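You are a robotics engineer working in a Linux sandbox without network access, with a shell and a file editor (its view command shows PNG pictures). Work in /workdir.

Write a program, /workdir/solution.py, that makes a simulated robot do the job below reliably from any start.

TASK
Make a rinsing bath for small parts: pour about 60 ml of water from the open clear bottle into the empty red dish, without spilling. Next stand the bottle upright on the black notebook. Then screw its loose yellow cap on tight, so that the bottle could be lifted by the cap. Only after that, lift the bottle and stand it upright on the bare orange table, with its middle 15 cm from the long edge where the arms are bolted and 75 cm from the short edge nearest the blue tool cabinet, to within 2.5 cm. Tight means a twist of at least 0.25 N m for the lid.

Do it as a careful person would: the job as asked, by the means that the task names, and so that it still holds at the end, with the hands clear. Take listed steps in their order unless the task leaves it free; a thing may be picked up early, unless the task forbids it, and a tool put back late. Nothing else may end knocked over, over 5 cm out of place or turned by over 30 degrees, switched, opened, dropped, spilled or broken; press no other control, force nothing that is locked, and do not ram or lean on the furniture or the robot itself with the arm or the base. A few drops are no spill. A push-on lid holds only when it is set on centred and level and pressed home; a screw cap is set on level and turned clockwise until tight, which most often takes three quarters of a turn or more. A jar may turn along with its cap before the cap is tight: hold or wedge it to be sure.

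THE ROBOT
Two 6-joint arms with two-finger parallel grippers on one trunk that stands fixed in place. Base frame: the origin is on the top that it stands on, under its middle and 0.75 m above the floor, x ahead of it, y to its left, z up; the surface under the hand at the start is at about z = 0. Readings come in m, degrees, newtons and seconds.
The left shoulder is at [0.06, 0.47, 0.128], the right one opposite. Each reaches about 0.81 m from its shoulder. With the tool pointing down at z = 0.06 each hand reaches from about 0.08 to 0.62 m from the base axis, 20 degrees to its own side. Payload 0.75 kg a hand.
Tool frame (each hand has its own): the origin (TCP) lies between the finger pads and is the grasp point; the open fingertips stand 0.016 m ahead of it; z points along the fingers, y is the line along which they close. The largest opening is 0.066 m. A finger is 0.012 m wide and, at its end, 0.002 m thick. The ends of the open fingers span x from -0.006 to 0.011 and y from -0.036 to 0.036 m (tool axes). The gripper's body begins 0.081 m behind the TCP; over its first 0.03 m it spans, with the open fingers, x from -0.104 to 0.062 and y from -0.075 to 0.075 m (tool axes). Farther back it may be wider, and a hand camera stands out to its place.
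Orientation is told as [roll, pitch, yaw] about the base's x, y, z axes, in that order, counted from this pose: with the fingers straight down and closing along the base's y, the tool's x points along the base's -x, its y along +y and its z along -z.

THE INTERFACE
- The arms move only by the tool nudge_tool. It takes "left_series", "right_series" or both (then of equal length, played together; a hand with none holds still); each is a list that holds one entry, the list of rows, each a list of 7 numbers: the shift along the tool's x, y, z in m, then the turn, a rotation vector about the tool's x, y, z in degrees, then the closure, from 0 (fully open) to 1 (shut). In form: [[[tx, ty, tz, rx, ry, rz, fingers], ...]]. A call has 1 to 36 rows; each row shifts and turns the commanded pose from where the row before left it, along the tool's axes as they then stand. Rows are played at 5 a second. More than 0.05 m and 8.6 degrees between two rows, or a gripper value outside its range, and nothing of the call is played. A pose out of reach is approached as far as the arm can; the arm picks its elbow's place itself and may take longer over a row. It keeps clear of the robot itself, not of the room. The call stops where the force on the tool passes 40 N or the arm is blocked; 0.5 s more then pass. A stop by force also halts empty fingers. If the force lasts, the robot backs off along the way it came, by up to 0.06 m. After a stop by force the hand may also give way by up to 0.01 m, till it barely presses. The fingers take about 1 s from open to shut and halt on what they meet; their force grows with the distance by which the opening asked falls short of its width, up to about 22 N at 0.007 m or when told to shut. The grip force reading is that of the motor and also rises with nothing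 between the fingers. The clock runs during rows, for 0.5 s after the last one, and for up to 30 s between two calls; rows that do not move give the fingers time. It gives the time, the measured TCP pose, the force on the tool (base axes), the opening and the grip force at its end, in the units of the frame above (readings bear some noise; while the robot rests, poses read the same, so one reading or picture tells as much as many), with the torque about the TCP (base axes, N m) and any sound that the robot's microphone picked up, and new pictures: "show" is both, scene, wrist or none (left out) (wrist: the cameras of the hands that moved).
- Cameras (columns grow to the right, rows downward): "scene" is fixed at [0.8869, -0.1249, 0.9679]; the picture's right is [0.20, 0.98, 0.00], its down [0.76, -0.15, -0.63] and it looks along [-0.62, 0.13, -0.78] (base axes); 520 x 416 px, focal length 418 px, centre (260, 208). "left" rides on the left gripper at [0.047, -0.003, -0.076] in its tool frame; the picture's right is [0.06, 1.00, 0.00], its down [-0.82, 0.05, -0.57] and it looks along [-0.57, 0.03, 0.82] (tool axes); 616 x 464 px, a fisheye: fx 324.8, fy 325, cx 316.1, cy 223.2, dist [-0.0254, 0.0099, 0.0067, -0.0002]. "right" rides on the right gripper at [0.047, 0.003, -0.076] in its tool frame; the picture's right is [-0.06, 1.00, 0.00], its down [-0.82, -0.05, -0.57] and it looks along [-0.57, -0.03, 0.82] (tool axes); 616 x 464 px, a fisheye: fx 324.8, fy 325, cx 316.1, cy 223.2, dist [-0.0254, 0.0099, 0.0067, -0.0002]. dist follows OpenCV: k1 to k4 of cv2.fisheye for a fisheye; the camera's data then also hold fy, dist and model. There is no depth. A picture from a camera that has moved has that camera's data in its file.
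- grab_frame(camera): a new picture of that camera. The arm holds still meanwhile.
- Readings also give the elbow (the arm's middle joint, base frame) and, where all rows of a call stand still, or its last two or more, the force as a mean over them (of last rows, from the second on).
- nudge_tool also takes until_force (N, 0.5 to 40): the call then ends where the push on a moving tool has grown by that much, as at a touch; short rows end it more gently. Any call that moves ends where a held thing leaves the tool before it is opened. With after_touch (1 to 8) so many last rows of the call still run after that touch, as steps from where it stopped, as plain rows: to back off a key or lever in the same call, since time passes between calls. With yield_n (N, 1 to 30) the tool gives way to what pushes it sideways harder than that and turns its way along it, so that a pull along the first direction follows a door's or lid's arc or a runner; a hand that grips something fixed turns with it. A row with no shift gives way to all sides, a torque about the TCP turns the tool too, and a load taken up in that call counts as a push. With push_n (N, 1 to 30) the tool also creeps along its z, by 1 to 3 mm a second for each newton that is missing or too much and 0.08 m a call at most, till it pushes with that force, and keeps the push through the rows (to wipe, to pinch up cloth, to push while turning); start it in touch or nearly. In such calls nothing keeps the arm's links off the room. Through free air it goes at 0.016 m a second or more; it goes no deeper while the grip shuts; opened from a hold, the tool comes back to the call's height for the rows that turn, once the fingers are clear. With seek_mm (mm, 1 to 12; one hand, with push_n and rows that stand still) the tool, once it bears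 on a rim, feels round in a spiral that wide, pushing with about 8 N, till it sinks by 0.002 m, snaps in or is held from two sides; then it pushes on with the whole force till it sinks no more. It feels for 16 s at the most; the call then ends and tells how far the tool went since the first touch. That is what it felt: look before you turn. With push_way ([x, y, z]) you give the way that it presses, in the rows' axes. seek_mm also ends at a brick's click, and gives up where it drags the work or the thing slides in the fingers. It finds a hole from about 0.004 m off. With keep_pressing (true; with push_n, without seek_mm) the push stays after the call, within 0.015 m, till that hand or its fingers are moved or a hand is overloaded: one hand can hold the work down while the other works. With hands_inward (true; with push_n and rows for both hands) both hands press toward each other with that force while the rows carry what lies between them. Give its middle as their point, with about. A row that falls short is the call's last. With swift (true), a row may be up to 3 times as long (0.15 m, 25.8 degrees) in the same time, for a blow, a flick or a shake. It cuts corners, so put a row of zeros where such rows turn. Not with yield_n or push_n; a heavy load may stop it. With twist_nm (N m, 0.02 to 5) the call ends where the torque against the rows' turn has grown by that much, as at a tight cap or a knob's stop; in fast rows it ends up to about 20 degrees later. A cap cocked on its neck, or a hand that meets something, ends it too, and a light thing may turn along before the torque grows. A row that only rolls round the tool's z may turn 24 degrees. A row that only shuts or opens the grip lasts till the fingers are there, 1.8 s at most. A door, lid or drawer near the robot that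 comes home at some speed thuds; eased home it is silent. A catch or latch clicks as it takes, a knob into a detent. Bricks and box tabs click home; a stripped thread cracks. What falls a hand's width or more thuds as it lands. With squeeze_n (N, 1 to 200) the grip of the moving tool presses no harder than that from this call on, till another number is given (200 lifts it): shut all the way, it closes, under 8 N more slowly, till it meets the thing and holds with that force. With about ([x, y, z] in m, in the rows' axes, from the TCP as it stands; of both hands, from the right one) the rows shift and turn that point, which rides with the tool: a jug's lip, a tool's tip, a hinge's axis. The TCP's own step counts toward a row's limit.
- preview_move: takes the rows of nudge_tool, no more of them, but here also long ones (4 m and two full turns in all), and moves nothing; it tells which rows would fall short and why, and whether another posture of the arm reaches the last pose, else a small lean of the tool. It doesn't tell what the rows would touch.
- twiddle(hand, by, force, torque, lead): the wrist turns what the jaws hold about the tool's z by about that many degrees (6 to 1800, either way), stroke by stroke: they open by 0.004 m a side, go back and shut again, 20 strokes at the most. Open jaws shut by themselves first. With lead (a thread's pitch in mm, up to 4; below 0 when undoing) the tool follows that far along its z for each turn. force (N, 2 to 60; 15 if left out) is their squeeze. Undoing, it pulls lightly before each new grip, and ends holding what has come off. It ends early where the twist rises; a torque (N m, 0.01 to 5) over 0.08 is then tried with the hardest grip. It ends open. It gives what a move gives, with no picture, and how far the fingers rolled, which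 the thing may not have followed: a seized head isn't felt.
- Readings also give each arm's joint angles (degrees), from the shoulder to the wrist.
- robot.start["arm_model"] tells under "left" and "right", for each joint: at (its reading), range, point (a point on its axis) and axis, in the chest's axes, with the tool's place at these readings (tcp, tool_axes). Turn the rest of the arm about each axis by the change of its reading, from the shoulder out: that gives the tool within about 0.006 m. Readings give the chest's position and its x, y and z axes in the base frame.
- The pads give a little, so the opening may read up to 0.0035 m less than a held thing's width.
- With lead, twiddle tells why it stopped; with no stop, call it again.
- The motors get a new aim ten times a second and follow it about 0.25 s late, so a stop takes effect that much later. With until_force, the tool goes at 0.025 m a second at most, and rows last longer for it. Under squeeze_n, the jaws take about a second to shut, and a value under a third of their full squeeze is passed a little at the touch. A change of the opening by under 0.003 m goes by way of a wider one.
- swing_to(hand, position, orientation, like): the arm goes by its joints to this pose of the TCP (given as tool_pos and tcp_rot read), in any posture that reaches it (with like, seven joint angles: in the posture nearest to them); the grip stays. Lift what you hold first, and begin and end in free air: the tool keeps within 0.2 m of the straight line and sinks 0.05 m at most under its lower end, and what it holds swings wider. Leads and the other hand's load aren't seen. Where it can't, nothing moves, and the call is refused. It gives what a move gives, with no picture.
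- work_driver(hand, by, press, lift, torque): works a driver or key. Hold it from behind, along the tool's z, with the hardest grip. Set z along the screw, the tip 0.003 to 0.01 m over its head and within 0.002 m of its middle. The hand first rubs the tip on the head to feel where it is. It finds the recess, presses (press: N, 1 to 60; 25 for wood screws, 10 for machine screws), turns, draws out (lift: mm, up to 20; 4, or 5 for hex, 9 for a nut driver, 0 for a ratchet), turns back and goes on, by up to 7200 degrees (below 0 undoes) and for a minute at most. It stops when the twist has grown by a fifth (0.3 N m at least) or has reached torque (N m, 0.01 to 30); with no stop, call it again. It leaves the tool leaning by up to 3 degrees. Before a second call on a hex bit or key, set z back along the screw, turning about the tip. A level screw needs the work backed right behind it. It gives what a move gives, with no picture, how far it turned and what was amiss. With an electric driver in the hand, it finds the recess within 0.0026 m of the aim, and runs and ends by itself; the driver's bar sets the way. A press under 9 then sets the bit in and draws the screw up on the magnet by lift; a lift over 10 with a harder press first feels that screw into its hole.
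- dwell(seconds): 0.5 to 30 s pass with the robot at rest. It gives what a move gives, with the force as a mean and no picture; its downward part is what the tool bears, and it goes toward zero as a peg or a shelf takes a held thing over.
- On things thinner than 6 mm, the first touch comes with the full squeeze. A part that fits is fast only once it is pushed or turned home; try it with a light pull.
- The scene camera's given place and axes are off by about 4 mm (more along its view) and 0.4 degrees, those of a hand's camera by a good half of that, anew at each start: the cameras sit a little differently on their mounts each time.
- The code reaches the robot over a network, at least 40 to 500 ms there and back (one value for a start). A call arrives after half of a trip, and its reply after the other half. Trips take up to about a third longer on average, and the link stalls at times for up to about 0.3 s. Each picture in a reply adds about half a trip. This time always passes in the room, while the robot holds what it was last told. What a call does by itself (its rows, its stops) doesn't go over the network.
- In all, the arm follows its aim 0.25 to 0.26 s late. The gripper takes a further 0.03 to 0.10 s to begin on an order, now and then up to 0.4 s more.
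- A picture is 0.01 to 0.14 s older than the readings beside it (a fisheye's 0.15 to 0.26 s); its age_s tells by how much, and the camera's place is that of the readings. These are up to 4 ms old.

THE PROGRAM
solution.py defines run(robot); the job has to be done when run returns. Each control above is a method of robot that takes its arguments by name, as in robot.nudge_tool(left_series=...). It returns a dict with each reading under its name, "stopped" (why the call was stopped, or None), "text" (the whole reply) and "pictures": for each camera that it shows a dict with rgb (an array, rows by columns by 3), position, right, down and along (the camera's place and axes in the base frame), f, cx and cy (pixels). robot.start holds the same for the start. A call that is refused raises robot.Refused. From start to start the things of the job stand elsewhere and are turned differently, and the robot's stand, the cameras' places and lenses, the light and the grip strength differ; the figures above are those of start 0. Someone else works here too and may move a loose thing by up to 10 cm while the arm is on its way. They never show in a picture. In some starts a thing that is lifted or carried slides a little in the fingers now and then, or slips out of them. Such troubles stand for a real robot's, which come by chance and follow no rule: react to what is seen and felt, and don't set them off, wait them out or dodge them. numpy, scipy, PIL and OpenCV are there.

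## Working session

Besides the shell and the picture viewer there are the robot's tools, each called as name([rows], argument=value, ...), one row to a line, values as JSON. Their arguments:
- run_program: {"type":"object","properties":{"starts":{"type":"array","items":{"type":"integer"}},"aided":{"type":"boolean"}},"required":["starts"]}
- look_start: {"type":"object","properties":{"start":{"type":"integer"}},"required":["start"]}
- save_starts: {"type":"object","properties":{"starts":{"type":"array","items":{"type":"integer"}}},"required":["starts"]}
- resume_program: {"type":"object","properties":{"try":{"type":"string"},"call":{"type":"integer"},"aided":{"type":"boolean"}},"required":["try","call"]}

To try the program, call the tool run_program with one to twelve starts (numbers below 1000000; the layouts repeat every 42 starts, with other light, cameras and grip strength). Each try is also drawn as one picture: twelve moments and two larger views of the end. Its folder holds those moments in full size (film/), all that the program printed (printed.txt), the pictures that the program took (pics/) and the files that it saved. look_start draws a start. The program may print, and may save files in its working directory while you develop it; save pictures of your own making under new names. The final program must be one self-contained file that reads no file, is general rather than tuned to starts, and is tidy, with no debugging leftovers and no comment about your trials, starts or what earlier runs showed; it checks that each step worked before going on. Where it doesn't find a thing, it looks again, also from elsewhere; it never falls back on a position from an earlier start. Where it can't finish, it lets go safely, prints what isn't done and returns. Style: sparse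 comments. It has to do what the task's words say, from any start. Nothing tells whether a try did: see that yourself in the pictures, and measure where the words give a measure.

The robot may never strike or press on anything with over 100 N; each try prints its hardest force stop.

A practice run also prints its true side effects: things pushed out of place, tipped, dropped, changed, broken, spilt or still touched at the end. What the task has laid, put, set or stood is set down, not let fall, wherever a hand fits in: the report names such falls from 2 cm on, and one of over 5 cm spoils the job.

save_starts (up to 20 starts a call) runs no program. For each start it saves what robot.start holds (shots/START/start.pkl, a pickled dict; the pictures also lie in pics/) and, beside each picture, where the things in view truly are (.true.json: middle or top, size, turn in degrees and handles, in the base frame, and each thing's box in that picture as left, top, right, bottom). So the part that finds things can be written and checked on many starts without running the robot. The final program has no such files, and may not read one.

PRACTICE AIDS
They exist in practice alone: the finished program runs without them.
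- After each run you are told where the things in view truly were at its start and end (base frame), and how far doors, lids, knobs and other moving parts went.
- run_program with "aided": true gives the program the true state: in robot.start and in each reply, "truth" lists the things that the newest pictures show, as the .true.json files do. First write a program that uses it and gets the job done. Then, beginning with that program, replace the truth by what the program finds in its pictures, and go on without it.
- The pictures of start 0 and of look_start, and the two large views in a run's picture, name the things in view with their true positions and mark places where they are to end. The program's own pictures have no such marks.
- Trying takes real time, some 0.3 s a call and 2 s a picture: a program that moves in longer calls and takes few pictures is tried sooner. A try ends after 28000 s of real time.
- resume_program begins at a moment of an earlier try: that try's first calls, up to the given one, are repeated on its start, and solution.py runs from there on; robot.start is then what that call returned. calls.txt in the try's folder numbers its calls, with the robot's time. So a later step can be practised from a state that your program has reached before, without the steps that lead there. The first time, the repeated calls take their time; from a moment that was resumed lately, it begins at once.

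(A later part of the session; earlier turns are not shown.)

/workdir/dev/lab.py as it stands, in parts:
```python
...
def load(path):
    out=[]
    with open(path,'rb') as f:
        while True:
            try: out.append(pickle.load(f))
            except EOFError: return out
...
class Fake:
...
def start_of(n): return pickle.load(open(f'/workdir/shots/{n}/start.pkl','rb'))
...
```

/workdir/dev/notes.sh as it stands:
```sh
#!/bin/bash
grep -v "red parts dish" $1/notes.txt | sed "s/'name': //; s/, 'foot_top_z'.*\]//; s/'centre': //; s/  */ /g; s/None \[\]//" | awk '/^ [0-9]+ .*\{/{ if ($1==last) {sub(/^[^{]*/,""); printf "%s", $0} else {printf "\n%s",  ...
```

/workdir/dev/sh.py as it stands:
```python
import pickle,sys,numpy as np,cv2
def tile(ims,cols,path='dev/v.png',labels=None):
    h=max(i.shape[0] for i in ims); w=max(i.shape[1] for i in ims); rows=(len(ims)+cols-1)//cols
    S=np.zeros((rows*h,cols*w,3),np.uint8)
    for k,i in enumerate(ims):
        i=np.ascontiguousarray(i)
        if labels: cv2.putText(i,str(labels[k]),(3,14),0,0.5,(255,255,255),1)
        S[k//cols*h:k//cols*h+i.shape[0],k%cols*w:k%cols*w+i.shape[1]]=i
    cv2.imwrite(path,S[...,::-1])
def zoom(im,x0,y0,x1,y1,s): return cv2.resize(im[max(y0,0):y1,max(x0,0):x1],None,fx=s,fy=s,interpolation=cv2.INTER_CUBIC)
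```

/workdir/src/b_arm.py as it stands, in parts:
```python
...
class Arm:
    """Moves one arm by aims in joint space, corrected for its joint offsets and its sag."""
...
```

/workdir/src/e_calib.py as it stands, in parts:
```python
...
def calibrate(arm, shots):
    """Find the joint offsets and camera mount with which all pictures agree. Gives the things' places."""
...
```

View /workdir/dev/v.png

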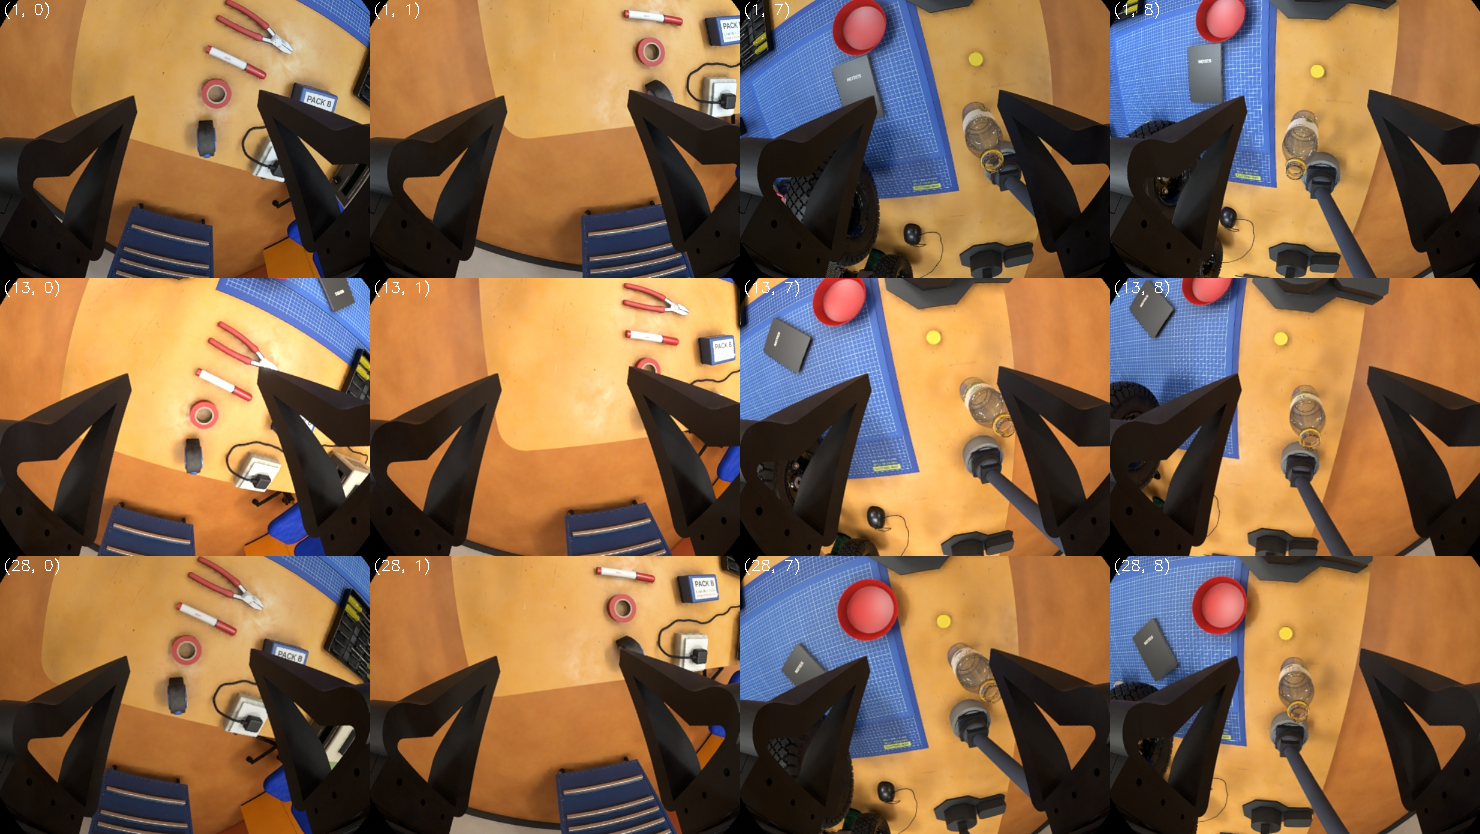

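```bash
cd /workdir && for i in 6 7 10; do echo "--- $i"; cat dev/exp$i.py; done; bash dev/notes.sh runs/015_start0 200 | head -70
```

```text
--- 6

def tr(a, name):
    return next(t for t in a.grab('scene')['truth'] if t['name'] == name)
def run(robot):
    a = Arm(robot, [0, 0.25, -0.79, -0.24, 2.7, -0.96], [0.0059, -0.0012, -0.0018]); a.say('start')
    c = np.array([0.08, -0.3, 0.0])
    a.go([0.2, -0.33, 0.15], tool_R(50, 90))
    a.go(c + UP * 0.10, tool_R(83, 90)); a.settle(); a.grab(tag='cap far')
    a.go(c + UP * 0.04, v=0.01); a.settle(); a.grab(tag='cap near')
    a.go(c + UP * 0.019, v=0.005); a.settle(); a.grab(tag='cap at')
    a.grip(1); a.say('shut'); a.grab(tag='shut')
    a.go(c + UP * 0.12, v=0.02); a.grab(tag='lifted')
    b = np.array([0.458, -0.312, 0.232])
    a.go([0.25, -0.33, 0.32], tool_R(40, 90)); a.go(b + UP * 0.06, tool_R(21, 90)); a.settle(); a.grab(tag='over')
    q = a.aq.copy(); q[5] = -150; a.play(a.arc(q)); a.settle(); a.grab(tag='over')
    a.go(b + UP * 0.03, v=0.005); a.settle(3); a.grab(tag='near')
    a.go(b + UP * 0.021, v=0.003); a.settle(3); a.grab(tag='nearer')
    a.play([a.aq] * 5, push_n=6); a.say('push'); a.grab(tag='push')
    for k in range(10):
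        d = robot.nudge_tool(right_series=[[[0, 0, 0, 0, 0, 6, 1]] * 5], push_n=10 if k < 4 else 22, twist_nm=0.35, keep_pressing=True); a.take(d); a.say(f'turn {k}'); a.grab(tag='turn')
--- 7

def run(robot):
    a = Arm(robot, [0, 0.25, -0.79, -0.24, 2.7, -0.96], [0.0059, -0.0012, -0.0018]); a.say('start')
    for want in ([0.0015, 0, 0], [0, 0.0015, 0], [0, -0.001, 0], [0, 0, 0]):
        want = np.array(want) + UP * 0.0125
        for k in range(5):
            c, b = look(a, 'align'); e = want - (c - b)
            if np.hypot(e[0], e[1]) < 0.0004 and abs(e[2]) < 0.002 and k: break
            q = a.solve(a.aim[0] + e, a.aim[1]); qb = a.solve(a.aim[0] + e + UP * 0.012 + way(110) * 0.008, a.aim[1])
            a.play([qb, qb, (qb + q) / 2, q]); a.say('moved')
        p = a.aim[0]
        a.go(p - UP * 0.005, v=0.002); a.say('down5'); look(a, 'down5')
        a.go(p - UP * 0.009, v=0.002); a.say('down9'); a.grab(tag='down9')
        if np.any(want[:2]): a.go(p + UP * 0.002, v=0.003)
--- 10

KP = np.array([100, 200, 400, 30, 60, 10.4])
def run(robot):
    a = Arm(robot, [0, 0.25, -0.79, -0.24, 2.7, -0.96], [0.0059, -0.0012, -0.0018]); a.say('start'); a.g = 0.25
    AX = np.array([-0.0008, -0.0014, 0.0155])
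    q = a.solve(a.p + UP * 0.012, tool_R(180, 90), np.r_[a.aq[:5], -150]); q[5] = -155
    a.play(a.arc(q, w=8)); a.settle(2)
    for k in range(5):
        c = look2(a, 'centre'); e = c - a.p - a.R @ AX
        if np.linalg.norm(e[:2]) < 0.0005 and abs(e[2]) < 0.001: break
        q = a.solve(a.aim[0] + e * (0.8 if k else 1), a.aim[1]); qb = a.solve(a.aim[0] + e + UP * 0.012 + way(110) * 0.004, a.aim[1])
        a.play([qb, qb, (qb + q) / 2, q]); a.say('moved')
    a.grip(1); a.say('shut'); z0 = a.p[2]; c0 = a.corr.copy(); p0 = a.p.copy()
    push = np.degrees(a.kin.jac(a.q)[2] * -1 / KP); note('push', push)
    def press(P):
        a.corr = c0 + push * P; a.play([a.aq] * 2); note('drift', np.round((a.p - p0) * 1000, 1)); a.say(f'press {P}')
    def turn(d):
        q = a.aq.copy(); q[5] += d; a.play(a.arc(q, w=2), twist_nm=0.3); note('drift', np.round((a.p - p0) * 1000, 1)); a.say('turn'); a.grab(tag='turn')
    for P in (10, 20, 26): press(P)
    for k in range(12):
        turn(25 if k < 3 else 12)
        if a.p[2] < z0 - 0.009 or a.d['stopped']: break
    a.dwell(1); a.say('dwell')
    a.grip(0.25); a.say('open'); look2(a, 'end')

start t 377.7 p [ 0.4559 -0.3134 0.2422] aim-p [0. 0. 0.] [0. 0. 0.] q [ 21.9 13. 70.4 0.5 95.5 160.9] F [-1. -0.1 -1.4] T [-0.11, 0.31, 0.03] w 0.0489 0.1 
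 settle t 388.9 p [ 0.4573 -0.3131 0.2512] aim-p [-1.4 -0.3 3. ] [ 0.1 -0.1 -0.1] q [ 22. 12.9 68.8 0.2 96.3 -154.2] F [-1.6 -0.1 -8. ] T [0.01, -0.36, -0.04] w 0.0489 0.0 
 settle t 390.0 p [ 0.4565 -0.3134 0.2522] aim-p [-0.6 0.1 2. ] [ 0.2 -0.3 -0.1] q [ 22. 12.9 68.6 0.2 96.7 -154.2] F [-0.4 -1.7 -7.4] T [0.04, -0.39, -0.02] w 0.0489 0.0 
 1 centre {'water bottle', [0.458, -0.312, 0.125], 'yaw': -67.0, 'tilt': 0}{'lid', [0.458, -0.311, 0.23], 'yaw': 41.0, 'tilt': 0}
 centre cap [ 0.4562 -0.3107 0.224 0.0078] 0.28 cap in tool [-0.2 -2.8 28.3]
moved t 392.6 p [ 0.4574 -0.3099 0.2436] aim-p [-1. -2.2 -2.2] [ 0. 0.1 -0.2] q [ 22.4 12.8 70.4 0.2 94.6 -153.9] F [15.7 7. 7.6] T [-0.22, 0.32, -0.01] w 0.0489 0.0 
 2 centre {'water bottle', [0.458, -0.312, 0.125], 'yaw': -67.0, 'tilt': 0}{'lid', [0.458, -0.311, 0.23], 'yaw': 41.0, 'tilt': 0}
 centre cap [ 0.4566 -0.3109 0.225 0.0065] 0.18 cap in tool [-0.7 1. 18.7]
moved t 395.2 p [ 0.4574 -0.3123 0.2387] aim-p [-1. -1.7 0.2] [ 0.1 -0.2 -0.3] q [ 22.1 12.7 71.5 0.2 93.9 -154.3] F [17.1 8.3 7.9] T [-0.2, 0.34, -0.05] w 0.0489 0.0 
 3 centre {'water bottle', [0.458, -0.312, 0.125], 'yaw': -67.0, 'tilt': 0}{'lid', [0.458, -0.311, 0.23], 'yaw': 41.0, 'tilt': 0}
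 centre cap [ 0.4566 -0.3105 0.2241 0.0057] 0.18 cap in tool [-0.8 -1.8 14.6]
shut t 397.5 p [ 0.4572 -0.3131 0.2389] aim-p [-0.8 -0.9 0. ] [ 0.1 -0.2 -0.2] q [ 22. 12.6 71.6 0.2 93.9 -154.3] F [12.7 5.4 3.5] T [-0.24, 0.29, -0.05] w 0.0304 21.8 
push [-0. 0.1228 0.0437 -0.0014 0.0063 -0. ]
drift [-0.1 -0.1 0.2]
press 10 t 398.9 p [ 0.4571 -0.3132 0.2391] aim-p [-0.7 -0.8 -0.2] [ 0.1 -0.1 -0.2] q [ 22. 12.5 71.7 0.2 93.8 -154.3] F [15.1 7.3 14.5] T [-0.23, 0.3, -0.05] w 0.0304 22.2 
drift [-0.5 0.2 -0.3]
press 20 t 400.3 p [ 0.4567 -0.313 0.2386] aim-p [-0.3 -1. 0.3] [ 0. -0.3 -0.2] q [ 22. 12.5 71.8 0.3 93.8 -154.3] F [ 3.8 2.6 14.1] T [0.01, -0.28, -0.06] w 0.0304 22.2 
drift [-0.9 -0. -0.6]
press 26 t 401.7 p [ 0.4563 -0.3132 0.2383] aim-p [ 0.1 -0.9 0.6] [ 0. -0.3 -0.2] q [ 22. 12.4 72. 0.3 93.7 -154.3] F [11.3 6.9 27.5] T [-0.2, 0.41, -0.03] w 0.0304 21.9 
drift [-1.2 0.3 -0.4]
turn t 405.4 p [ 0.456 -0.3129 0.2385] aim-p [ 0.4 -1.1 0.4] [-0.1 -0.2 -0.8] q [ 22. 12.3 72.1 0.4 93.6 -129.8] F [-2.4 -0.6 14.9] T [0.22, -0.07, 0.11] w 0.0304 21.9 
 4 turn {'water bottle', [0.457, -0.312, 0.125], 'yaw': -67.0, 'tilt': 0}{'lid', [0.456, -0.312, 0.23], 'yaw': 17.0, 'tilt': 0}
drift [-1.5 0.1 -1.3]
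turn t 409.7 p [ 0.4557 -0.313 0.2375] aim-p [ 0.7 -1. 1.3] [ 0.1 -0.6 -0.9] q [ 22. 12.5 72. 0.4 93.9 -104.9] F [ 9.1 3.4 25.3] T [-0.13, 0.4, 0.09] w 0.0304 22.1 
 5 turn {'water bottle', [0.456, -0.312, 0.125], 'yaw': -68.0, 'tilt': 0}{'lid', [0.456, -0.312, 0.23], 'yaw': -8.0, 'tilt': 0}
drift [-1.2 -0.5 -1.9]
turn t 414.0 p [ 0.456 -0.3137 0.237 ] aim-p [ 0.4 -0.3 1.9] [ 0.1 -0.6 -0.8] q [ 21.9 12.5 72.1 0.4 93.8 -79.9] F [ 0.8 1.3 17.4] T [0.07, 0.09, 0.05] w 0.0304 22.0 
 6 turn {'water bottle', [0.456, -0.313, 0.125], 'yaw': -68.0, 'tilt': 0}{'lid', [0.456, -0.312, 0.229], 'yaw': -33.0, 'tilt': 0}
drift [-1.2 -0.5 -1.9]
turn t 417.1 p [ 0.456 -0.3137 0.237 ] aim-p [ 0.4 -0.3 1.9] [ 0.1 -0.6 -0.7] q [ 21.9 12.5 72.1 0.4 93.8 -67.8] F [ 6.3 1.9 21.8] T [0.02, 0.05, 0.05] w 0.0304 22.0 
 7 turn {'water bottle', [0.456, -0.313, 0.125], 'yaw': -69.0, 'tilt': 0}{'lid', [0.456, -0.313, 0.229], 'yaw': -45.0, 'tilt': 0}
drift [-1.5 -0.6 -2.4]
turn t 420.3 p [ 0.4557 -0.3138 0.2365] aim-p [ 0.6 -0.2 2.4] [ 0.1 -0.7 -1.6] q [ 21.9 12.5 72.2 0.4 93.8 -56.7] F [-1.2 -1.1 15.9] T [0.08, -0.1, 0.23] w 0.0305 21.7 
 8 turn {'water bottle', [0.456, -0.313, 0.125], 'yaw': -71.0, 'tilt': 0}{'lid', [0.456, -0.313, 0.229], 'yaw': -56.0, 'tilt': 0}
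drift [-1.8 -0.8 -2.4]
turn t 423.4 p [ 0.4554 -0.3139 0.2365] aim-p [ 1. -0.1 2.4] [ 0.1 -0.8 -1.5] q [ 21.9 12.5 72.2 0.4 93.9 -44.6] F [ 1.1 0.2 16.8] T [0.13, -0.19, 0.21] w 0.0305 21.9 
 9 turn {'water bottle', [0.456, -0.313, 0.125], 'yaw': -83.0, 'tilt': 0}{'lid', [0.456, -0.313, 0.229], 'yaw': -68.0, 'tilt': 0}
drift [-2.4 -1. -2.4]
turn t 426.5 p [ 0.4548 -0.3142 0.2365] aim-p [1.6 0.2 2.4] [ 0.2 -1. -1.6] q [ 21.9 12.5 72.2 0.4 94.1 -32.7] F [-0.2 -0.4 17.9] T [-0.22, 0.12, 0.21] w 0.0304 21.8 
 10 turn {'water bottle', [0.455, -0.313, 0.125], 'yaw': -94.0, 'tilt': 0}{'lid', [0.455, -0.313, 0.229], 'yaw': -79.0, 'tilt': 0}
drift [-2.4 -0.6 -3.1]
turn t 429.6 p [ 0.4548 -0.3137 0.2358] aim-p [ 1.6 -0.3 3.1] [ 0.3 -1. -1.5] q [ 22. 12.6 72.2 0.3 94.1 -20.6] F [-9.3 -3.9 9.3] T [0.18, -0.36, 0.21] w 0.0301 22.2 
 11 turn {'water bottle', [0.455, -0.313, 0.125], 'yaw': -103.0, 'tilt': 0}{'lid', [0.455, -0.313, 0.229], 'yaw': -88.0, 'tilt': 0}
drift [-2. -0.4 -2.8]
turn t 432.6 p [ 0.4552 -0.3136 0.2361] aim-p [ 1.2 -0.4 2.8] [ 0.3 -1. -1.7] q [22. 12.7 72. 0.3 94.2 -8.8] F [ 0.8 0.8 18.1] T [-0.22, 0.38, 0.22] w 0.0301 22.0 
 12 turn {'water bottle', [0.455, -0.313, 0.125], 'yaw': -114.0, 'tilt': 0}{'lid', [0.455, -0.313, 0.229], 'yaw': -99.0, 'tilt': 0}
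drift [-2. -0.4 -3.3]
turn t 435.7 p [ 0.4553 -0.3136 0.2356] aim-p [ 1.1 -0.4 3.3] [ 0.3 -1. -1.4] q [22. 12.7 72.1 0.3 94.1 3.5] F [ 7.1 2.5 22.8] T [-0.23, 0.47, 0.24] w 0.0301 22.1 
 13 turn {'water bottle', [0.455, -0.313, 0.125], 'yaw': -126.0, 'tilt': 0}{'lid', [0.455, -0.313, 0.229], 'yaw': -111.0, 'tilt': 0}
drift [-2. -1.2 -3.8]
turn t 438.9 p [ 0.4553 -0.3144 0.2351] aim-p [1.1 0.3 3.8] [ 0.4 -1.1 -1.9] q [21.9 12.7 72.2 0.3 94.1 14.9] F [10.2 3.5 25.2] T [-0.26, 0.48, 0.21] w 0.0301 21.8 
 14 turn {'water bottle', [0.455, -0.313, 0.125], 'yaw': -137.0, 'tilt': 0}{'lid', [0.455, -0.313, 0.229], 'yaw': -122.0, 'tilt': 0}
drift [-2.1 -0.5 -3.1]
turn t 442.0 p [ 0.4551 -0.3136 0.2358] aim-p [ 1.3 -0.4 3.1] [ 0.3 -0.9 -1.6] q [22. 12.6 72.2 0.3 94. 27.3] F [ 0.3 0.5 17.4] T [-0.15, 0.35, 0.22] w 0.0301 22.6 
 15 turn {'water bottle', [0.455, -0.313, 0.125], 'yaw': -149.0, 'tilt': 0}{'lid', [0.455, -0.312, 0.229], 'yaw': -134.0, 'tilt': 0}
dwell t 444.6 p [ 0.4549 -0.3137 0.2353] aim-p [ 1.5 -0.3 3.6] [ 0.3 -1. -1. ] q [22. 12.6 72.3 0.3 94. 27.9] F [-0.6 1.1 17.1] T [-0.17, 0.34, 0.05] w 0.0301 22.1 
open t 446.8 p [ 0.4548 -0.3137 0.2358] aim-p [ 1.6 -0.3 3.1] [ 0.3 -1. -0.9] q [22. 12.6 72.2 0.3 94.1 28. ] F [-4.5 -2.6 -3.8] T [0.13, -0.07, 0.04] w 0.0487 0.0 
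 16 end {'water bottle', [0.455, -0.313, 0.125], 'yaw': -149.0, 'tilt': 0}{'lid', [0.455, -0.313, 0.229], 'yaw': -135.0, 'tilt': 0}
 end cap [ 0.4554 -0.3152 0.2217 0.0056] 0.17 cap in tool [-1. -1.3 14.1]
```

```bash
cd /workdir && cat dev/exp8.py; bash dev/notes.sh runs/012_start0 190 | grep -v "^ [0-9]* align" | head -50;  bash dev/notes.sh runs/013_start0 200 | head -40; cat > dev/e2.py <<'E'
from lab import *
L=pickle.load(open('runs/011_start0/log.pkl','rb'))
ims=[cv2.resize(e['pic']['rgb'],None,fx=0.6,fy=0.6) for e in L[:12]]
tile(ims,4,labels=[e.get('tag') for e in L[:12]])
E
python dev/e2.py
```

```text
def run(robot):
    a = Arm(robot, [0, 0.25, -0.79, -0.24, 2.7, -0.96], [0.0059, -0.0012, -0.0018]); a.say('start')
    a.grip(0.35); a.say('open')
    a.go(a.aim[0] + UP * 0.012, v=0.004); a.settle()
    AX = np.array([-0.0008, -0.0014, 0.0155])
    for k in range(4):
        c, b = look(a, 'centre', False); e = c - a.p - a.R @ AX
        if np.linalg.norm(e) < 0.0007: break
        q = a.solve(a.aim[0] + e, a.aim[1]); qb = a.solve(a.aim[0] + e + UP * 0.012 + way(110) * 0.004, a.aim[1])
        a.play([qb, qb, (qb + q) / 2, q]); a.say('moved')
    a.grip(1); a.say('shut'); look(a, 'shut', False); z0 = a.p[2]
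    for k in range(10):
        d = robot.nudge_tool(right_series=[[[0, 0, 0, 0, 0, 6, 1]] * 5], push_n=5, twist_nm=0.35); a.take(d); a.say(f'turn {k}'); a.grab(tag='turn')
        if a.p[2] < z0 - 0.009: break

start t 239.4 p [ 0.4574 -0.3127 0.2525] aim-p [0. 0. 0.] [0. 0. 0.] q [ 22.1 13. 68.4 0.1 96.6 -149. ] F [-8.8 -4.2 -8.4] T [0.08, -0.41, -0.04] w 0.0305 21.8 
 align cap-ring [-3.6 1.4 13.4] cap in tool [-2.9 -1.7 16.7]
moved t 241.9 p [ 0.461 -0.3128 0.2569] aim-p [ 1.5 -1.2 -5.2] [-0.1 0.4 -0.1] q [ 21.9 13.6 66.7 0.1 97.3 -149.3] F [8.1 3.1 7.2] T [-0.26, 0.31, -0.07] w 0.0305 22.1 
 align cap-ring [ 0.5 0.8 18.4] cap in tool [-2.7 -1.7 16.9]
moved t 244.3 p [ 0.4622 -0.3131 0.2512] aim-p [ 1.3 -1.7 -5.4] [-0.1 0.4 -0.1] q [ 21.8 13.6 67.8 0.1 96.2 -149.4] F [7.3 3.9 6.7] T [-0.2, 0.32, -0.03] w 0.0305 22.0 
 align cap-ring [ 2.3 0.6 15.6] cap in tool [-3.5 -1.9 17.7]
moved t 246.8 p [ 0.4621 -0.3132 0.2498] aim-p [ 0.5 -2.1 -7.1] [-0.4 0.6 -0.1] q [ 21.7 13.3 68.5 0.3 95.5 -149.5] F [12.9 6.6 15.8] T [-0.3, 0.46, -0.04] w 0.0305 21.4 
 align cap-ring [ 0.2 1.9 11.3] cap in tool [-3.1 -1.7 17.1]
moved t 249.3 p [ 0.4633 -0.3164 0.2521] aim-p [ 0.7 -0.9 -8.2] [-0.6 0.7 -0. ] q [ 21.2 13.2 68.2 0.4 95.7 -149.9] F [5. 2.8 6.5] T [-0.18, 0.36, -0.04] w 0.0305 21.8 
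 align cap-ring [ 2. -2. 11.7] cap in tool [-3.7 -1.7 18.3]
moved t 251.9 p [ 0.4624 -0.3143 0.2526] aim-p [ 1.1 -0.9 -8. ] [-0.6 0.7 -0.1] q [ 21.5 13.2 68.1 0.4 95.8 -149.7] F [5.2 3. 7.4] T [-0.14, 0.37, -0.05] w 0.0305 22.2 
down5 t 253.5 p [ 0.4634 -0.3147 0.2484] aim-p [ 0. -0.5 -8.8] [-0.7 1. -0.1] q [ 21.4 13. 69.2 0.4 94.6 -149.8] F [13.1 4.7 17.3] T [-0.19, 0.56, -0.01] w 0.0311 22.0 
 6 down5 {'water bottle', [0.458, -0.312, 0.125], 'yaw': 94.0, 'tilt': 0}{'lid', [0.461, -0.313, 0.238], 'yaw': -1.0, 'tilt': 3}
 down5 cap-ring [ 4. -1. 11.4] cap in tool [-1.8 -1.4 15. ]
down9 t 255.5 p [ 0.4637 -0.3146 0.2486] aim-p [ -0.3 -0.6 -13. ] [-0.9 1.5 -0.1] q [ 21.4 12.7 69.6 0.4 94. -149.8] F [13. 4.5 19.2] T [-0.16, 0.55, 0.02] w 0.0305 22.0 
 7 down9 {'water bottle', [0.458, -0.312, 0.125], 'yaw': 94.0, 'tilt': 0}{'lid', [0.461, -0.313, 0.237], 'yaw': -1.0, 'tilt': 5}
 align cap-ring [-0.7 -1.5 12.5] cap in tool [-3.7 -1.9 16.7]
moved t 260.6 p [ 0.4626 -0.3102 0.2556] aim-p [ 1.6 -2. -9. ] [-0.6 0.7 -0.1] q [ 22. 13.7 66.8 0.4 96.6 -149.2] F [5. 3.6 6.5] T [-0.12, 0.34, -0.03] w 0.0305 21.7 
 align cap-ring [ 2.1 3.5 18. ] cap in tool [-3.4 -1.7 16.7]
moved t 263.1 p [ 0.4618 -0.3106 0.2505] aim-p [ 0.3 -3.7 -9.4] [-0.8 1.1 -0.3] q [ 22. 13. 68.8 0.4 94.9 -149.4] F [12.9 7.4 17.3] T [-0.23, 0.24, -0.01] w 0.0305 22.2 
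 align cap-ring [-1.3 5.9 11.2] cap in tool [-3.6 -1.6 16.7]
moved t 265.6 p [ 0.4627 -0.3166 0.2505] aim-p [ 0.7 -2.1 -8.1] [-0.6 0.7 -0.1] q [ 21.2 13. 68.8 0.4 95.3 -150. ] F [4.4 3.6 7.7] T [-0.18, 0.39, -0.06] w 0.0305 22.2 
 align cap-ring [-2.6 -1.2 0. ] cap in tool [-4.2 -1.7 17.4]
moved t 268.0 p [ 0.4657 -0.3146 0.2599] aim-p [ 0.2 -1.4 -5.1] [-0.5 0.4 -0.1] q [ 21.3 14.5 64.8 0.4 98.2 -149.8] F [7.4 3.7 6.7] T [-0.15, 0.35, -0.04] w 0.0305 22.4 
 align cap-ring [ 7.7 -0.9 31.2] cap in tool [-3.8 -1.9 17. ]
moved t 270.6 p [ 0.4597 -0.3122 0.2494] aim-p [ -1.5 -1.4 -13.2] [-0.7 1.5 -0.1] q [ 22. 12.1 70.3 0.2 93.9 -149.2] F [13.4 5.3 17.8] T [-0.31, 0.43, -0.01] w 0.0305 21.6 
down5 t 272.1 p [ 0.4585 -0.3134 0.2492] aim-p [ -0.3 -0.2 -18. ] [-1.1 2.5 -0.1] q [ 21.9 11. 71.9 0.2 92.4 -149.3] F [12.4 4.2 22.9] T [-0.31, 0.47, 0.04] w 0.0303 22.1 
 13 down5 {'water bottle', [0.456, -0.313, 0.126], 'yaw': 94.0, 'tilt': 1}{'lid', [0.456, -0.312, 0.238], 'yaw': -1.0, 'tilt': 4}
 down5 cap-ring [-1. 2.2 3.3] cap in tool [-4.1 -1.5 16.7]
down9 t 274.1 p [ 0.4588 -0.3133 0.2476] aim-p [ -0.6 -0.3 -20.4] [-1.2 2.7 -0.1] q [ 21.9 10.8 72.5 0.2 91.7 -149.3] F [12.1 4.6 25.1] T [-0.34, 0.52, 0.03] w 0.0307 22.0 
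 14 down9 {'water bottle', [0.456, -0.313, 0.126], 'yaw': 94.0, 'tilt': 1}{'lid', [0.457, -0.312, 0.238], 'yaw': -1.0, 'tilt': 4}
 align cap-ring [0.7 1.9 8.8] cap in tool [-3.7 -1.7 15.8]
moved t 279.1 p [ 0.4563 -0.3143 0.25 ] aim-p [ 1.2 -2.2 -8.1] [-0.5 0.9 -0.1] q [ 21.9 11.8 70.6 0.2 94.6 -149.3] F [8.5 4. 9.9] T [-0.2, 0.31, -0.02] w 0.0307 21.5 
 align cap-ring [-2.5 0.2 11.9] cap in tool [-2.8 -1.5 15.2]
moved t 281.6 p [ 0.4579 -0.3165 0.2516] aim-p [ 2.1 -1.2 -9.1] [-0.6 0.9 -0.1] q [ 21.5 12. 70. 0.3 95. -149.7] F [3.8 1.9 6.1] T [-0.27, 0.33, -0.05] w 0.0307 21.7 
 align cap-ring [-3.3 -2.7 12.3] cap in tool [-4.1 -1.1 16.3]
moved t 284.2 p [ 0.4615 -0.3158 0.252 ] aim-p [ 1.8 -0.1 -9.3] [-0.5 0.9 -0. ] q [ 21.4 12.8 68.8 0.3 95.4 -149.7] F [5.3 1.9 7.2] T [-0.19, 0.32, -0.03] w 0.0307 21.8 
 align cap-ring [ 0.4 -1.4 12.5] cap in tool [-3.5 -1.6 15.7]
moved t 286.7 p [ 0.4614 -0.3143 0.2505] aim-p [ 1.5 -1.3 -7.8] [-0.5 0.7 -0.1] q [ 21.6 13. 68.8 0.3 95.4 -149.6] F [6.3 3. 6.6] T [-0.22, 0.34, -0.05] w 0.0307 22.1 
 align cap-ring [ 1.3 -1.1 14.1] cap in tool [-3.7 -0.9 17.4]
moved t 289.3 p [ 0.4609 -0.3145 0.2468] aim-p [ 0.7 -1. -5.8] [-0.4 0.4 -0.1] q [ 21.6 13. 69.5 0.3 95. -149.6] F [6.9 3.8 7. ] T [-0.24, 0.29, -0.02] w 0.0307 22.0 
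down5 t 290.9 p [ 0.4616 -0.3135 0.2426] aim-p [-0. -2.1 -6.6] [-0.7 0.7 -0.3] q [ 21.6 12.8 70.6 0.5 93.7 -149.7] F [13.8 5.4 14.5] T [-0.11, 0.41, 0.0] w 0.0302 21.9 
 20 down5 {'water bottle', [0.459, -0.312, 0.126], 'yaw': 94.0, 'tilt': 0}{'lid', [0.459, -0.312, 0.232], 'yaw': -2.0, 'tilt': 0}
 down5 cap-ring [2.4 0.1 6.9] cap in tool [-0.6 -1.4 12.7]
down9 t 293.0 p [ 0.4611 -0.3137 0.2417] aim-p [ 0.5 -1.9 -9.7] [-0.8 0.9 -0.3] q [ 21.6 12.5 71.2 0.5 93.2 -149.7] F [12.2 3.3 16.8] T [-0.14, 0.58, -0.02] w 0.0302 21.9 
 21 down9 {'water bottle', [0.458, -0.313, 0.125], 'yaw': 94.0, 'tilt': 0}{'lid', [0.459, -0.312, 0.232], 'yaw': -2.0, 'tilt': 0}
 align cap-ring [-0.3 0.5 8.9] cap in tool [-4.1 -1.4 16.4]
moved t 297.9 p [ 0.4597 -0.3134 0.2553] aim-p [ 2.2 -2.6 -8.7] [-0.7 0.6 -0.2] q [ 21.7 12.9 68. 0.5 96.3 -149.5] F [5.2 2.1 6.6] T [-0.1, 0.38, -0.01] w 0.0298 22.8 
 align cap-ring [ 0.7 1.3 16. ] cap in tool [-3.3 -1.2 16.4]

start t 290.9 p [ 0.4616 -0.3135 0.2426] aim-p [0. 0. 0.] [0. 0. 0.] q [ 21.6 12.8 70.6 0.5 93.7 -149.7] F [13.2 4.8 14.6] T [-0.07, 0.42, 0.0] w 0.0301 21.8 
open t 292.2 p [ 0.4612 -0.3147 0.2411] aim-p [0.4 1.2 1.6] [ 0.6 -0.1 0.1] q [ 21.7 12.8 70.9 0. 93.7 -149.6] F [6.8 2.1 7. ] T [-0.09, 0.39, 0.01] w 0.0432 0.1 
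 settle t 295.1 p [ 0.4609 -0.3133 0.2551] aim-p [ 0.7 -0.1 -0.5] [0.1 0.1 0. ] q [ 21.7 13. 67.9 0.4 96.1 -149.6] F [-15. -6.1 -11. ] T [0.11, -0.41, -0.01] w 0.0432 0.1 
 1 centre {'water bottle', [0.458, -0.313, 0.125], 'yaw': 94.0, 'tilt': 0}{'lid', [0.458, -0.313, 0.232], 'yaw': -2.0, 'tilt': 0}
 centre cap-ring [0. 0. 0.] cap in tool [-0.5 -0.3 25. ]
moved t 297.6 p [ 0.4619 -0.3137 0.2461] aim-p [-0. -0.8 -1. ] [ 0.2 -0.2 0.1] q [ 21.6 13.1 69.5 0.4 94.7 -149.6] F [6.7 3. 6.4] T [-0.24, 0.3, -0.02] w 0.0432 0.0 
 2 centre {'water bottle', [0.458, -0.313, 0.125], 'yaw': 94.0, 'tilt': 0}{'lid', [0.458, -0.313, 0.232], 'yaw': -2.0, 'tilt': 0}
 centre cap-ring [0. 0. 0.] cap in tool [-1.4 -0.5 16.8]
moved t 300.2 p [ 0.4614 -0.3135 0.244 ] aim-p [-0.2 -1.8 -0.3] [ 0.1 -0.4 0.1] q [ 21.6 13.1 69.9 0.5 94.5 -149.6] F [8. 4.1 7.3] T [-0.23, 0.34, -0.05] w 0.0432 0.1 
 3 centre {'water bottle', [0.458, -0.313, 0.125], 'yaw': 94.0, 'tilt': 0}{'lid', [0.458, -0.313, 0.232], 'yaw': -2.0, 'tilt': 0}
 centre cap-ring [0. 0. 0.] cap in tool [-1.1 -1. 14.2]
moved t 302.7 p [ 0.4612 -0.3136 0.243 ] aim-p [-0.3 -2.1 2. ] [ 0.2 -0.5 0.1] q [ 21.6 13.1 70.1 0.5 94.4 -149.6] F [9.5 4.1 6.9] T [-0.22, 0.33, -0.03] w 0.0432 0.0 
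 4 centre {'water bottle', [0.458, -0.313, 0.125], 'yaw': 94.0, 'tilt': 0}{'lid', [0.458, -0.313, 0.232], 'yaw': -2.0, 'tilt': 0}
 centre cap-ring [0. 0. 0.] cap in tool [-0.7 -1. 13.1]
moved t 305.2 p [ 0.462 -0.3149 0.2461] aim-p [-1.1 -1.2 1.3] [ 0.1 -0.3 0.1] q [ 21.4 13.1 69.5 0.5 94.8 -149.8] F [9.2 3.7 6.6] T [-0.19, 0.34, -0.04] w 0.0432 0.1 
shut t 306.6 p [ 0.4621 -0.3153 0.244 ] aim-p [-1.2 -0.8 3.4] [ 0.1 -0.4 0.2] q [ 21.3 13.1 69.9 0.6 94.5 -149.8] F [8.6 4. 7.5] T [-0.26, 0.27, -0.03] w 0.0305 22.0 
 5 shut {'water bottle', [0.458, -0.313, 0.126], 'yaw': 94.0, 'tilt': 0}{'lid', [0.458, -0.313, 0.232], 'yaw': -2.0, 'tilt': 0}
 shut cap-ring [0. 0. 0.] cap in tool [-5.9 -1.6 19.1]
turn 0 t 309.3 p [ 0.4615 -0.3163 0.2441] aim-p [-0.6 0.2 3.3] [-0.4 -0.3 29.3] q [ 21.2 12.6 70.6 0.6 93.9 -120.8] F [-3.7 -1.6 0.5] T [-0.07, -0.3, 0.07] w 0.0305 22.0 
 6 turn {'water bottle', [0.459, -0.312, 0.126], 'yaw': 92.0, 'tilt': 0}{'lid', [0.459, -0.313, 0.232], 'yaw': -32.0, 'tilt': 0}
turn 1 t 312.0 p [ 0.4614 -0.3164 0.2435] aim-p [-0.5 0.2 3.9] [-0.8 -0.5 59.7] q [ 21.2 12.4 71. 0.6 93.5 -90.4] F [-8. -3.4 -0.7] T [0.14, -0.4, 0.07] w 0.0305 21.5 
 7 turn {'water bottle', [0.46, -0.311, 0.126], 'yaw': 87.0, 'tilt': 0}{'lid', [0.46, -0.311, 0.231], 'yaw': -62.0, 'tilt': 0}
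turn 2 t 314.7 p [ 0.4607 -0.3171 0.2436] aim-p [0.2 0.9 3.8] [-1.6 -0.7 89.4] q [ 21.1 11.9 71.7 0.7 92.9 -60.8] F [-10.7 -2.9 -0.9] T [-0.01, -0.54, 0.05] w 0.0305 22.4 
 8 turn {'water bottle', [0.461, -0.311, 0.126], 'yaw': 85.0, 'tilt': 0}{'lid', [0.462, -0.311, 0.231], 'yaw': -91.0, 'tilt': 0}
turn 3 t 317.3 p [ 0.4604 -0.316 0.2431] aim-p [ 0.6 -0.1 4.3] [ -2. -1.3 119.5] q [ 21.2 11.9 71.8 0.8 92.8 -30.5] F [-12.2 -5.4 1.1] T [0.23, -0.56, 0.08] w 0.0305 21.6 
 9 turn {'water bottle', [0.462, -0.311, 0.126], 'yaw': 83.0, 'tilt': 1}{'lid', [0.464, -0.312, 0.231], 'yaw': -122.0, 'tilt': 1}
turn 4 t 320.0 p [ 0.4614 -0.3156 0.2427] aim-p [-0.4 -0.5 4.7] [ -3.3 -1.9 149.3] q [21.2 11.6 72.3 0.8 91.9 -0.7] F [-3.7 -0.9 5.9] T [0.07, -0.5, 0.05] w 0.0305 21.6 
 10 turn {'water bottle', [0.464, -0.311, 0.126], 'yaw': 78.0, 'tilt': 1}{'lid', [0.466, -0.313, 0.231], 'yaw': -151.0, 'tilt': 2}
turn 5 t 322.7 p [ 0.4607 -0.3159 0.2428] aim-p [ 0.2 -0.2 4.5] [ -3.9 -2.9 179.2] q [21.2 11.3 72.7 0.8 91.6 29.2] F [-10.6 -3.4 2. ] T [-0.08, -0.51, 0.04] w 0.0305 21.2 
 11 turn {'water bottle', [0.464, -0.312, 0.126], 'yaw': 77.0, 'tilt': 2}{'lid', [0.465, -0.315, 0.231], 'yaw': 179.0, 'tilt': 2}
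turn 6 t 325.4 p [ 0.4611 -0.3165 0.2421] aim-p [-0.2 0.3 5.3] [ 3. 2.6 -150.6] q [21.2 11.4 72.7 0.6 91.6 59.3] F [-1. -1.2 11.3] T [-0.15, -0.03, 0.06] w 0.0305 22.4 
 12 turn {'water bottle', [0.465, -0.313, 0.126], 'yaw': 74.0, 'tilt': 2}{'lid', [0.465, -0.317, 0.23], 'yaw': 149.0, 'tilt': 3}
turn 7 t 328.1 p [ 0.4609 -0.3158 0.2421] aim-p [ 0. -0.3 5.3] [ 2. 2.6 -120.6] q [21.2 11.4 72.7 0.8 91.6 89.3] F [-4.9 -1.7 5. ] T [-0.09, -0.25, 0.06] w 0.0305 22.1 
 13 turn {'water bottle', [0.464, -0.313, 0.126], 'yaw': 73.0, 'tilt': 3}{'lid', [0.463, -0.318, 0.23], 'yaw': 119.0, 'tilt': 3}
turn 8 t 330.8 p [ 0.4611 -0.3153 0.2416] aim-p [-0.2 -0.8 5.8] [ 1.4 2.4 -90.8] q [ 21.3 11.4 72.8 0.7 91.4 119.2] F [-9.1 -2.6 1.2] T [0.12, -0.55, 0.09] w 0.0305 21.6 
 14 turn {'water bottle', [0.464, -0.314, 0.126], 'yaw': 68.0, 'tilt': 3}{'lid', [0.461, -0.318, 0.23], 'yaw': 89.0, 'tilt': 3}
turn 9 t 333.5 p [ 0.4625 -0.3175 0.241 ] aim-p [-1.6 1.4 6.4] [ 0.8 2.5 -60.4] q [ 21. 11.2 73.2 0.6 90.8 149.3] F [-8.9 -4.9 2.4] T [-0.13, -0.68, 0.06] w 0.0305 21.8 
 15 turn {'water bottle', [0.464, -0.319, 0.126], 'yaw': 39.0, 'tilt': 2}{'lid', [0.461, -0.319, 0.23], 'yaw': 59.0, 'tilt': 2}
```

View /workdir/dev/v.png

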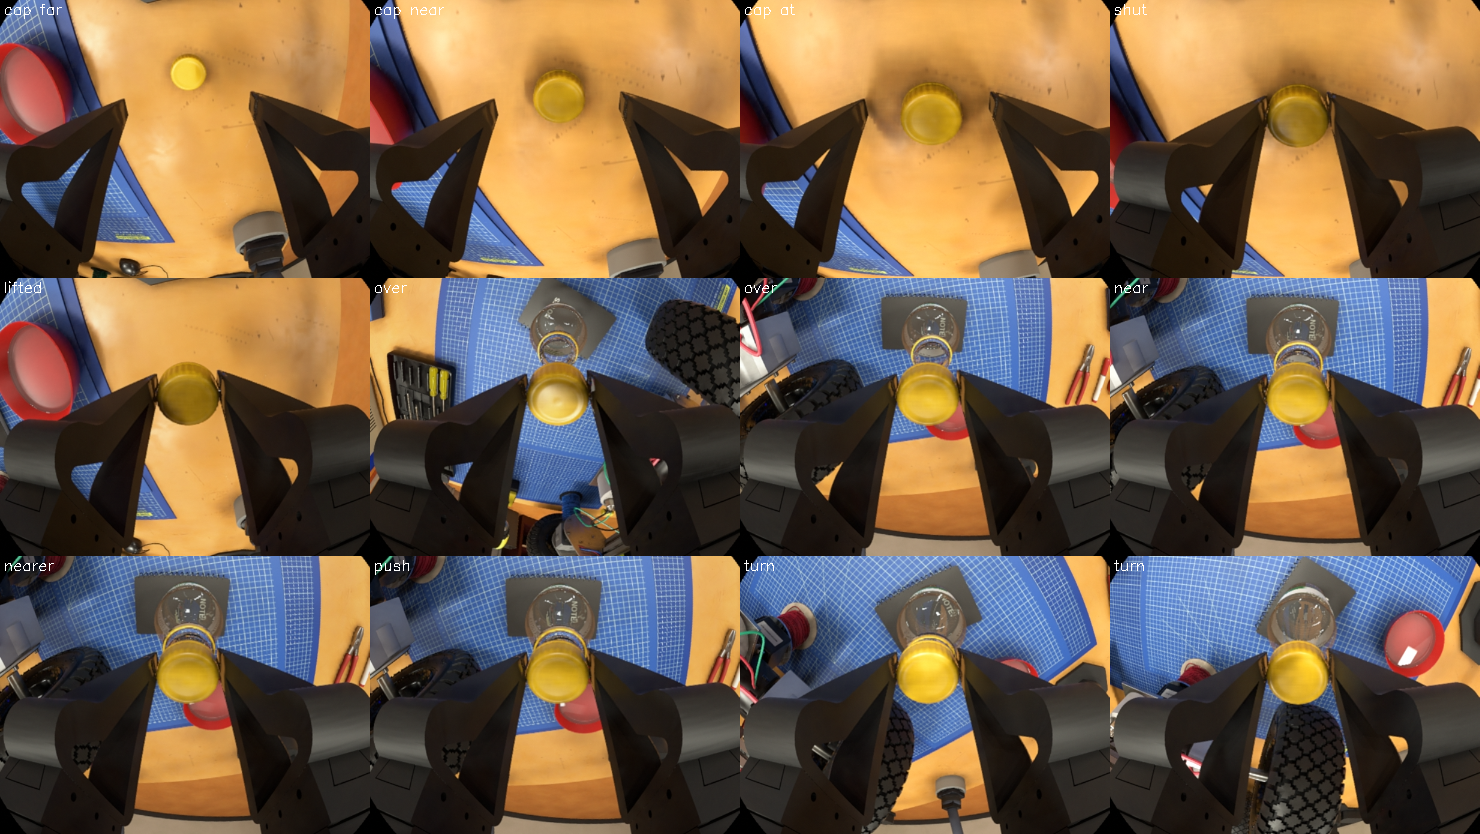

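```bash
cd /workdir && cat > dev/e3.py <<'E'
from lab import *
L=load('runs/021_start33/log.pkl')
arm=Arm(Fake(start_of(33)),'right'); P=calibrate(arm,[(e['pic'],e['q']) for e in L[2:]]); print(P)
ims=[L[i]['pic']['rgb'] for i in (2,3,4,5)]
s=start_of(33)['pictures']['scene']['rgb']
ims.append(cv2.resize(s[230:416,0:300],None,fx=2,fy=2,interpolation=cv2.INTER_CUBIC))
ims.append(start_of(33)['pictures']['right']['rgb'])
tile(ims,3)
E
python dev/e3.py
```

```text
{'bottle': array([ 0.1364, -0.158 ,  0.2035]), 'cap': array([ 0.0794, -0.2983,  0.    ]), 'dish': array([ 0.2802, -0.2745,  0.041 ]), 'notebook': array([ 0.4674, -0.2665,  0.019 ])}
```

View /workdir/dev/v.png

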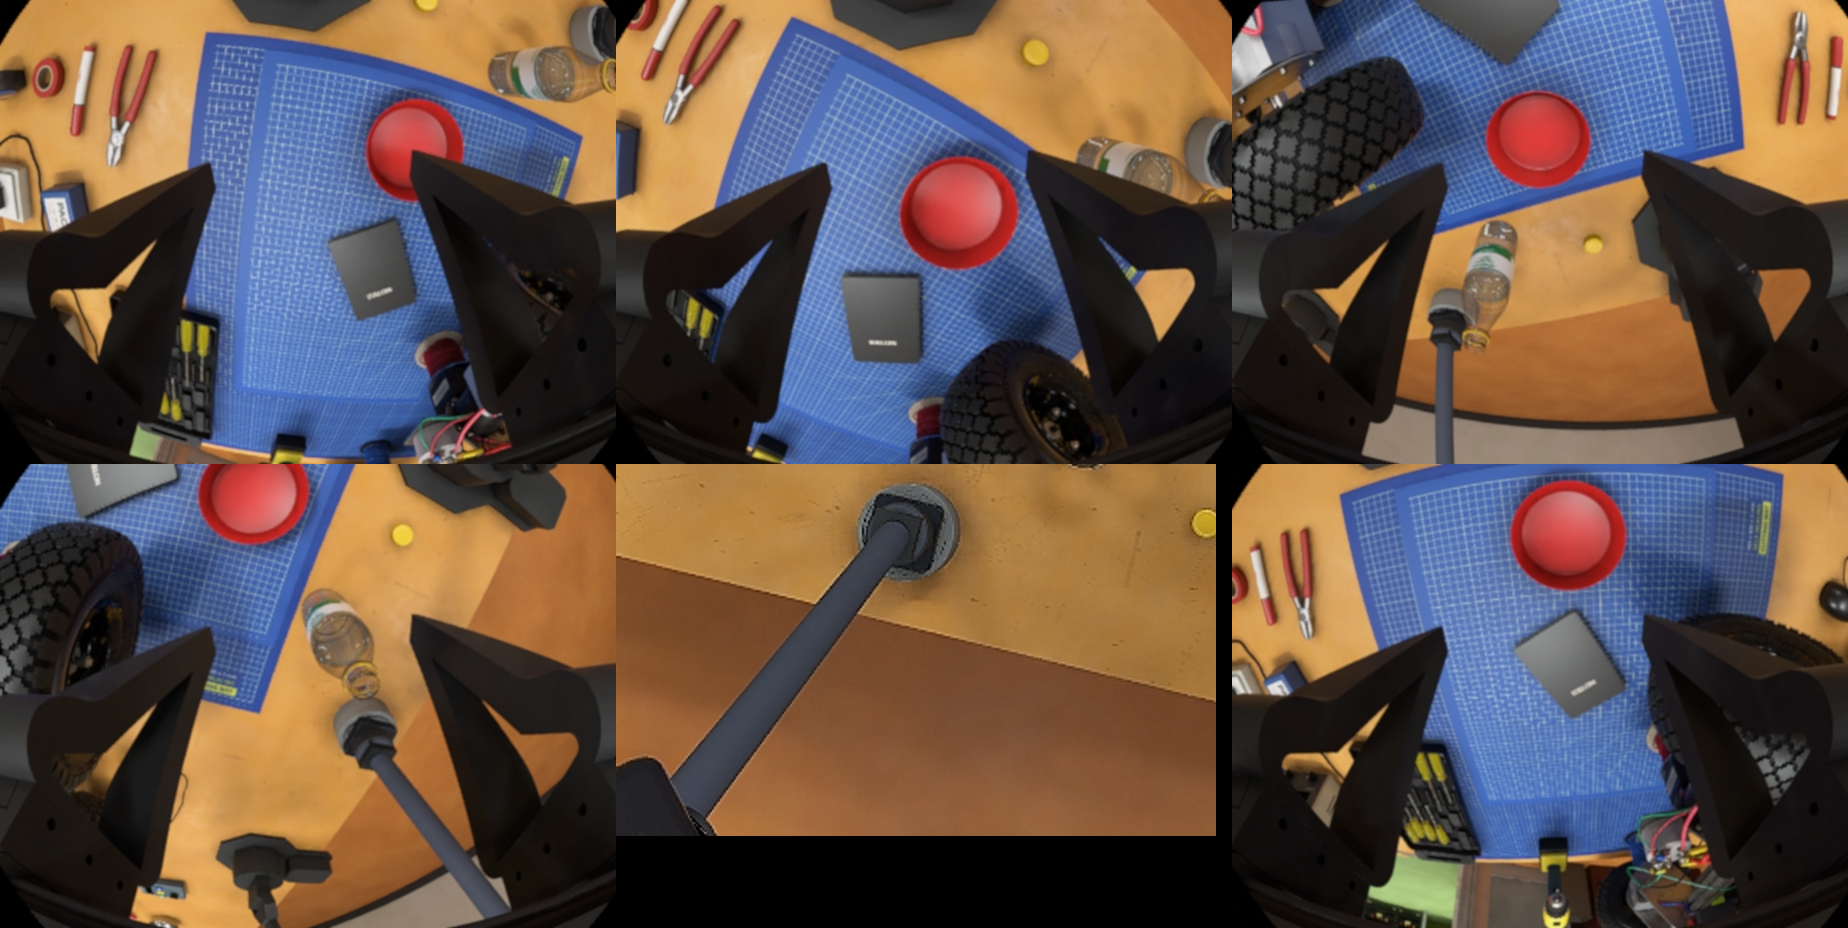

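```bash
cd /workdir && cat > dev/e4.py <<'E'
from lab import *
S=set()
for n in range(46):
    s=start_of(n)
    for side in ('left','right'):
        p=s['pictures'][side]; a=Arm(Fake(s),side)
        S.add((side,p['rgb'].shape,round(p['f']/5)*5,tuple((a.mount[0]*100).round().tolist()),tuple((a.mount[1][:,2]*10).round().tolist())))
print(S)
print(np.array([[start_of(n)['pictures']['right'][k] for k in ('f','cx','cy')] for n in range(46)]).std(0))
L=load('runs/021_start33/log.pkl')
ims=[zoom(L[2]['pic']['rgb'],380,340,540,464,4),zoom(L[4]['pic']['rgb'],0,0,160,124,4),zoom(start_of(33)['pictures']['right']['rgb'],380,340,540,464,4),zoom(start_of(0)['pictures']['scene']['rgb'],160,292,320,416,4)]
tile(ims,2)
E
python dev/e4.py
```

```text
{('right', (464, 616, 3), 325, (5.0, 0.0, -8.0), (-6.0, -0.0, 8.0)), ('left', (464, 616, 3), 325, (5.0, -0.0, -8.0), (-6.0, 0.0, 8.0))}
[0. 0. 0.]
```

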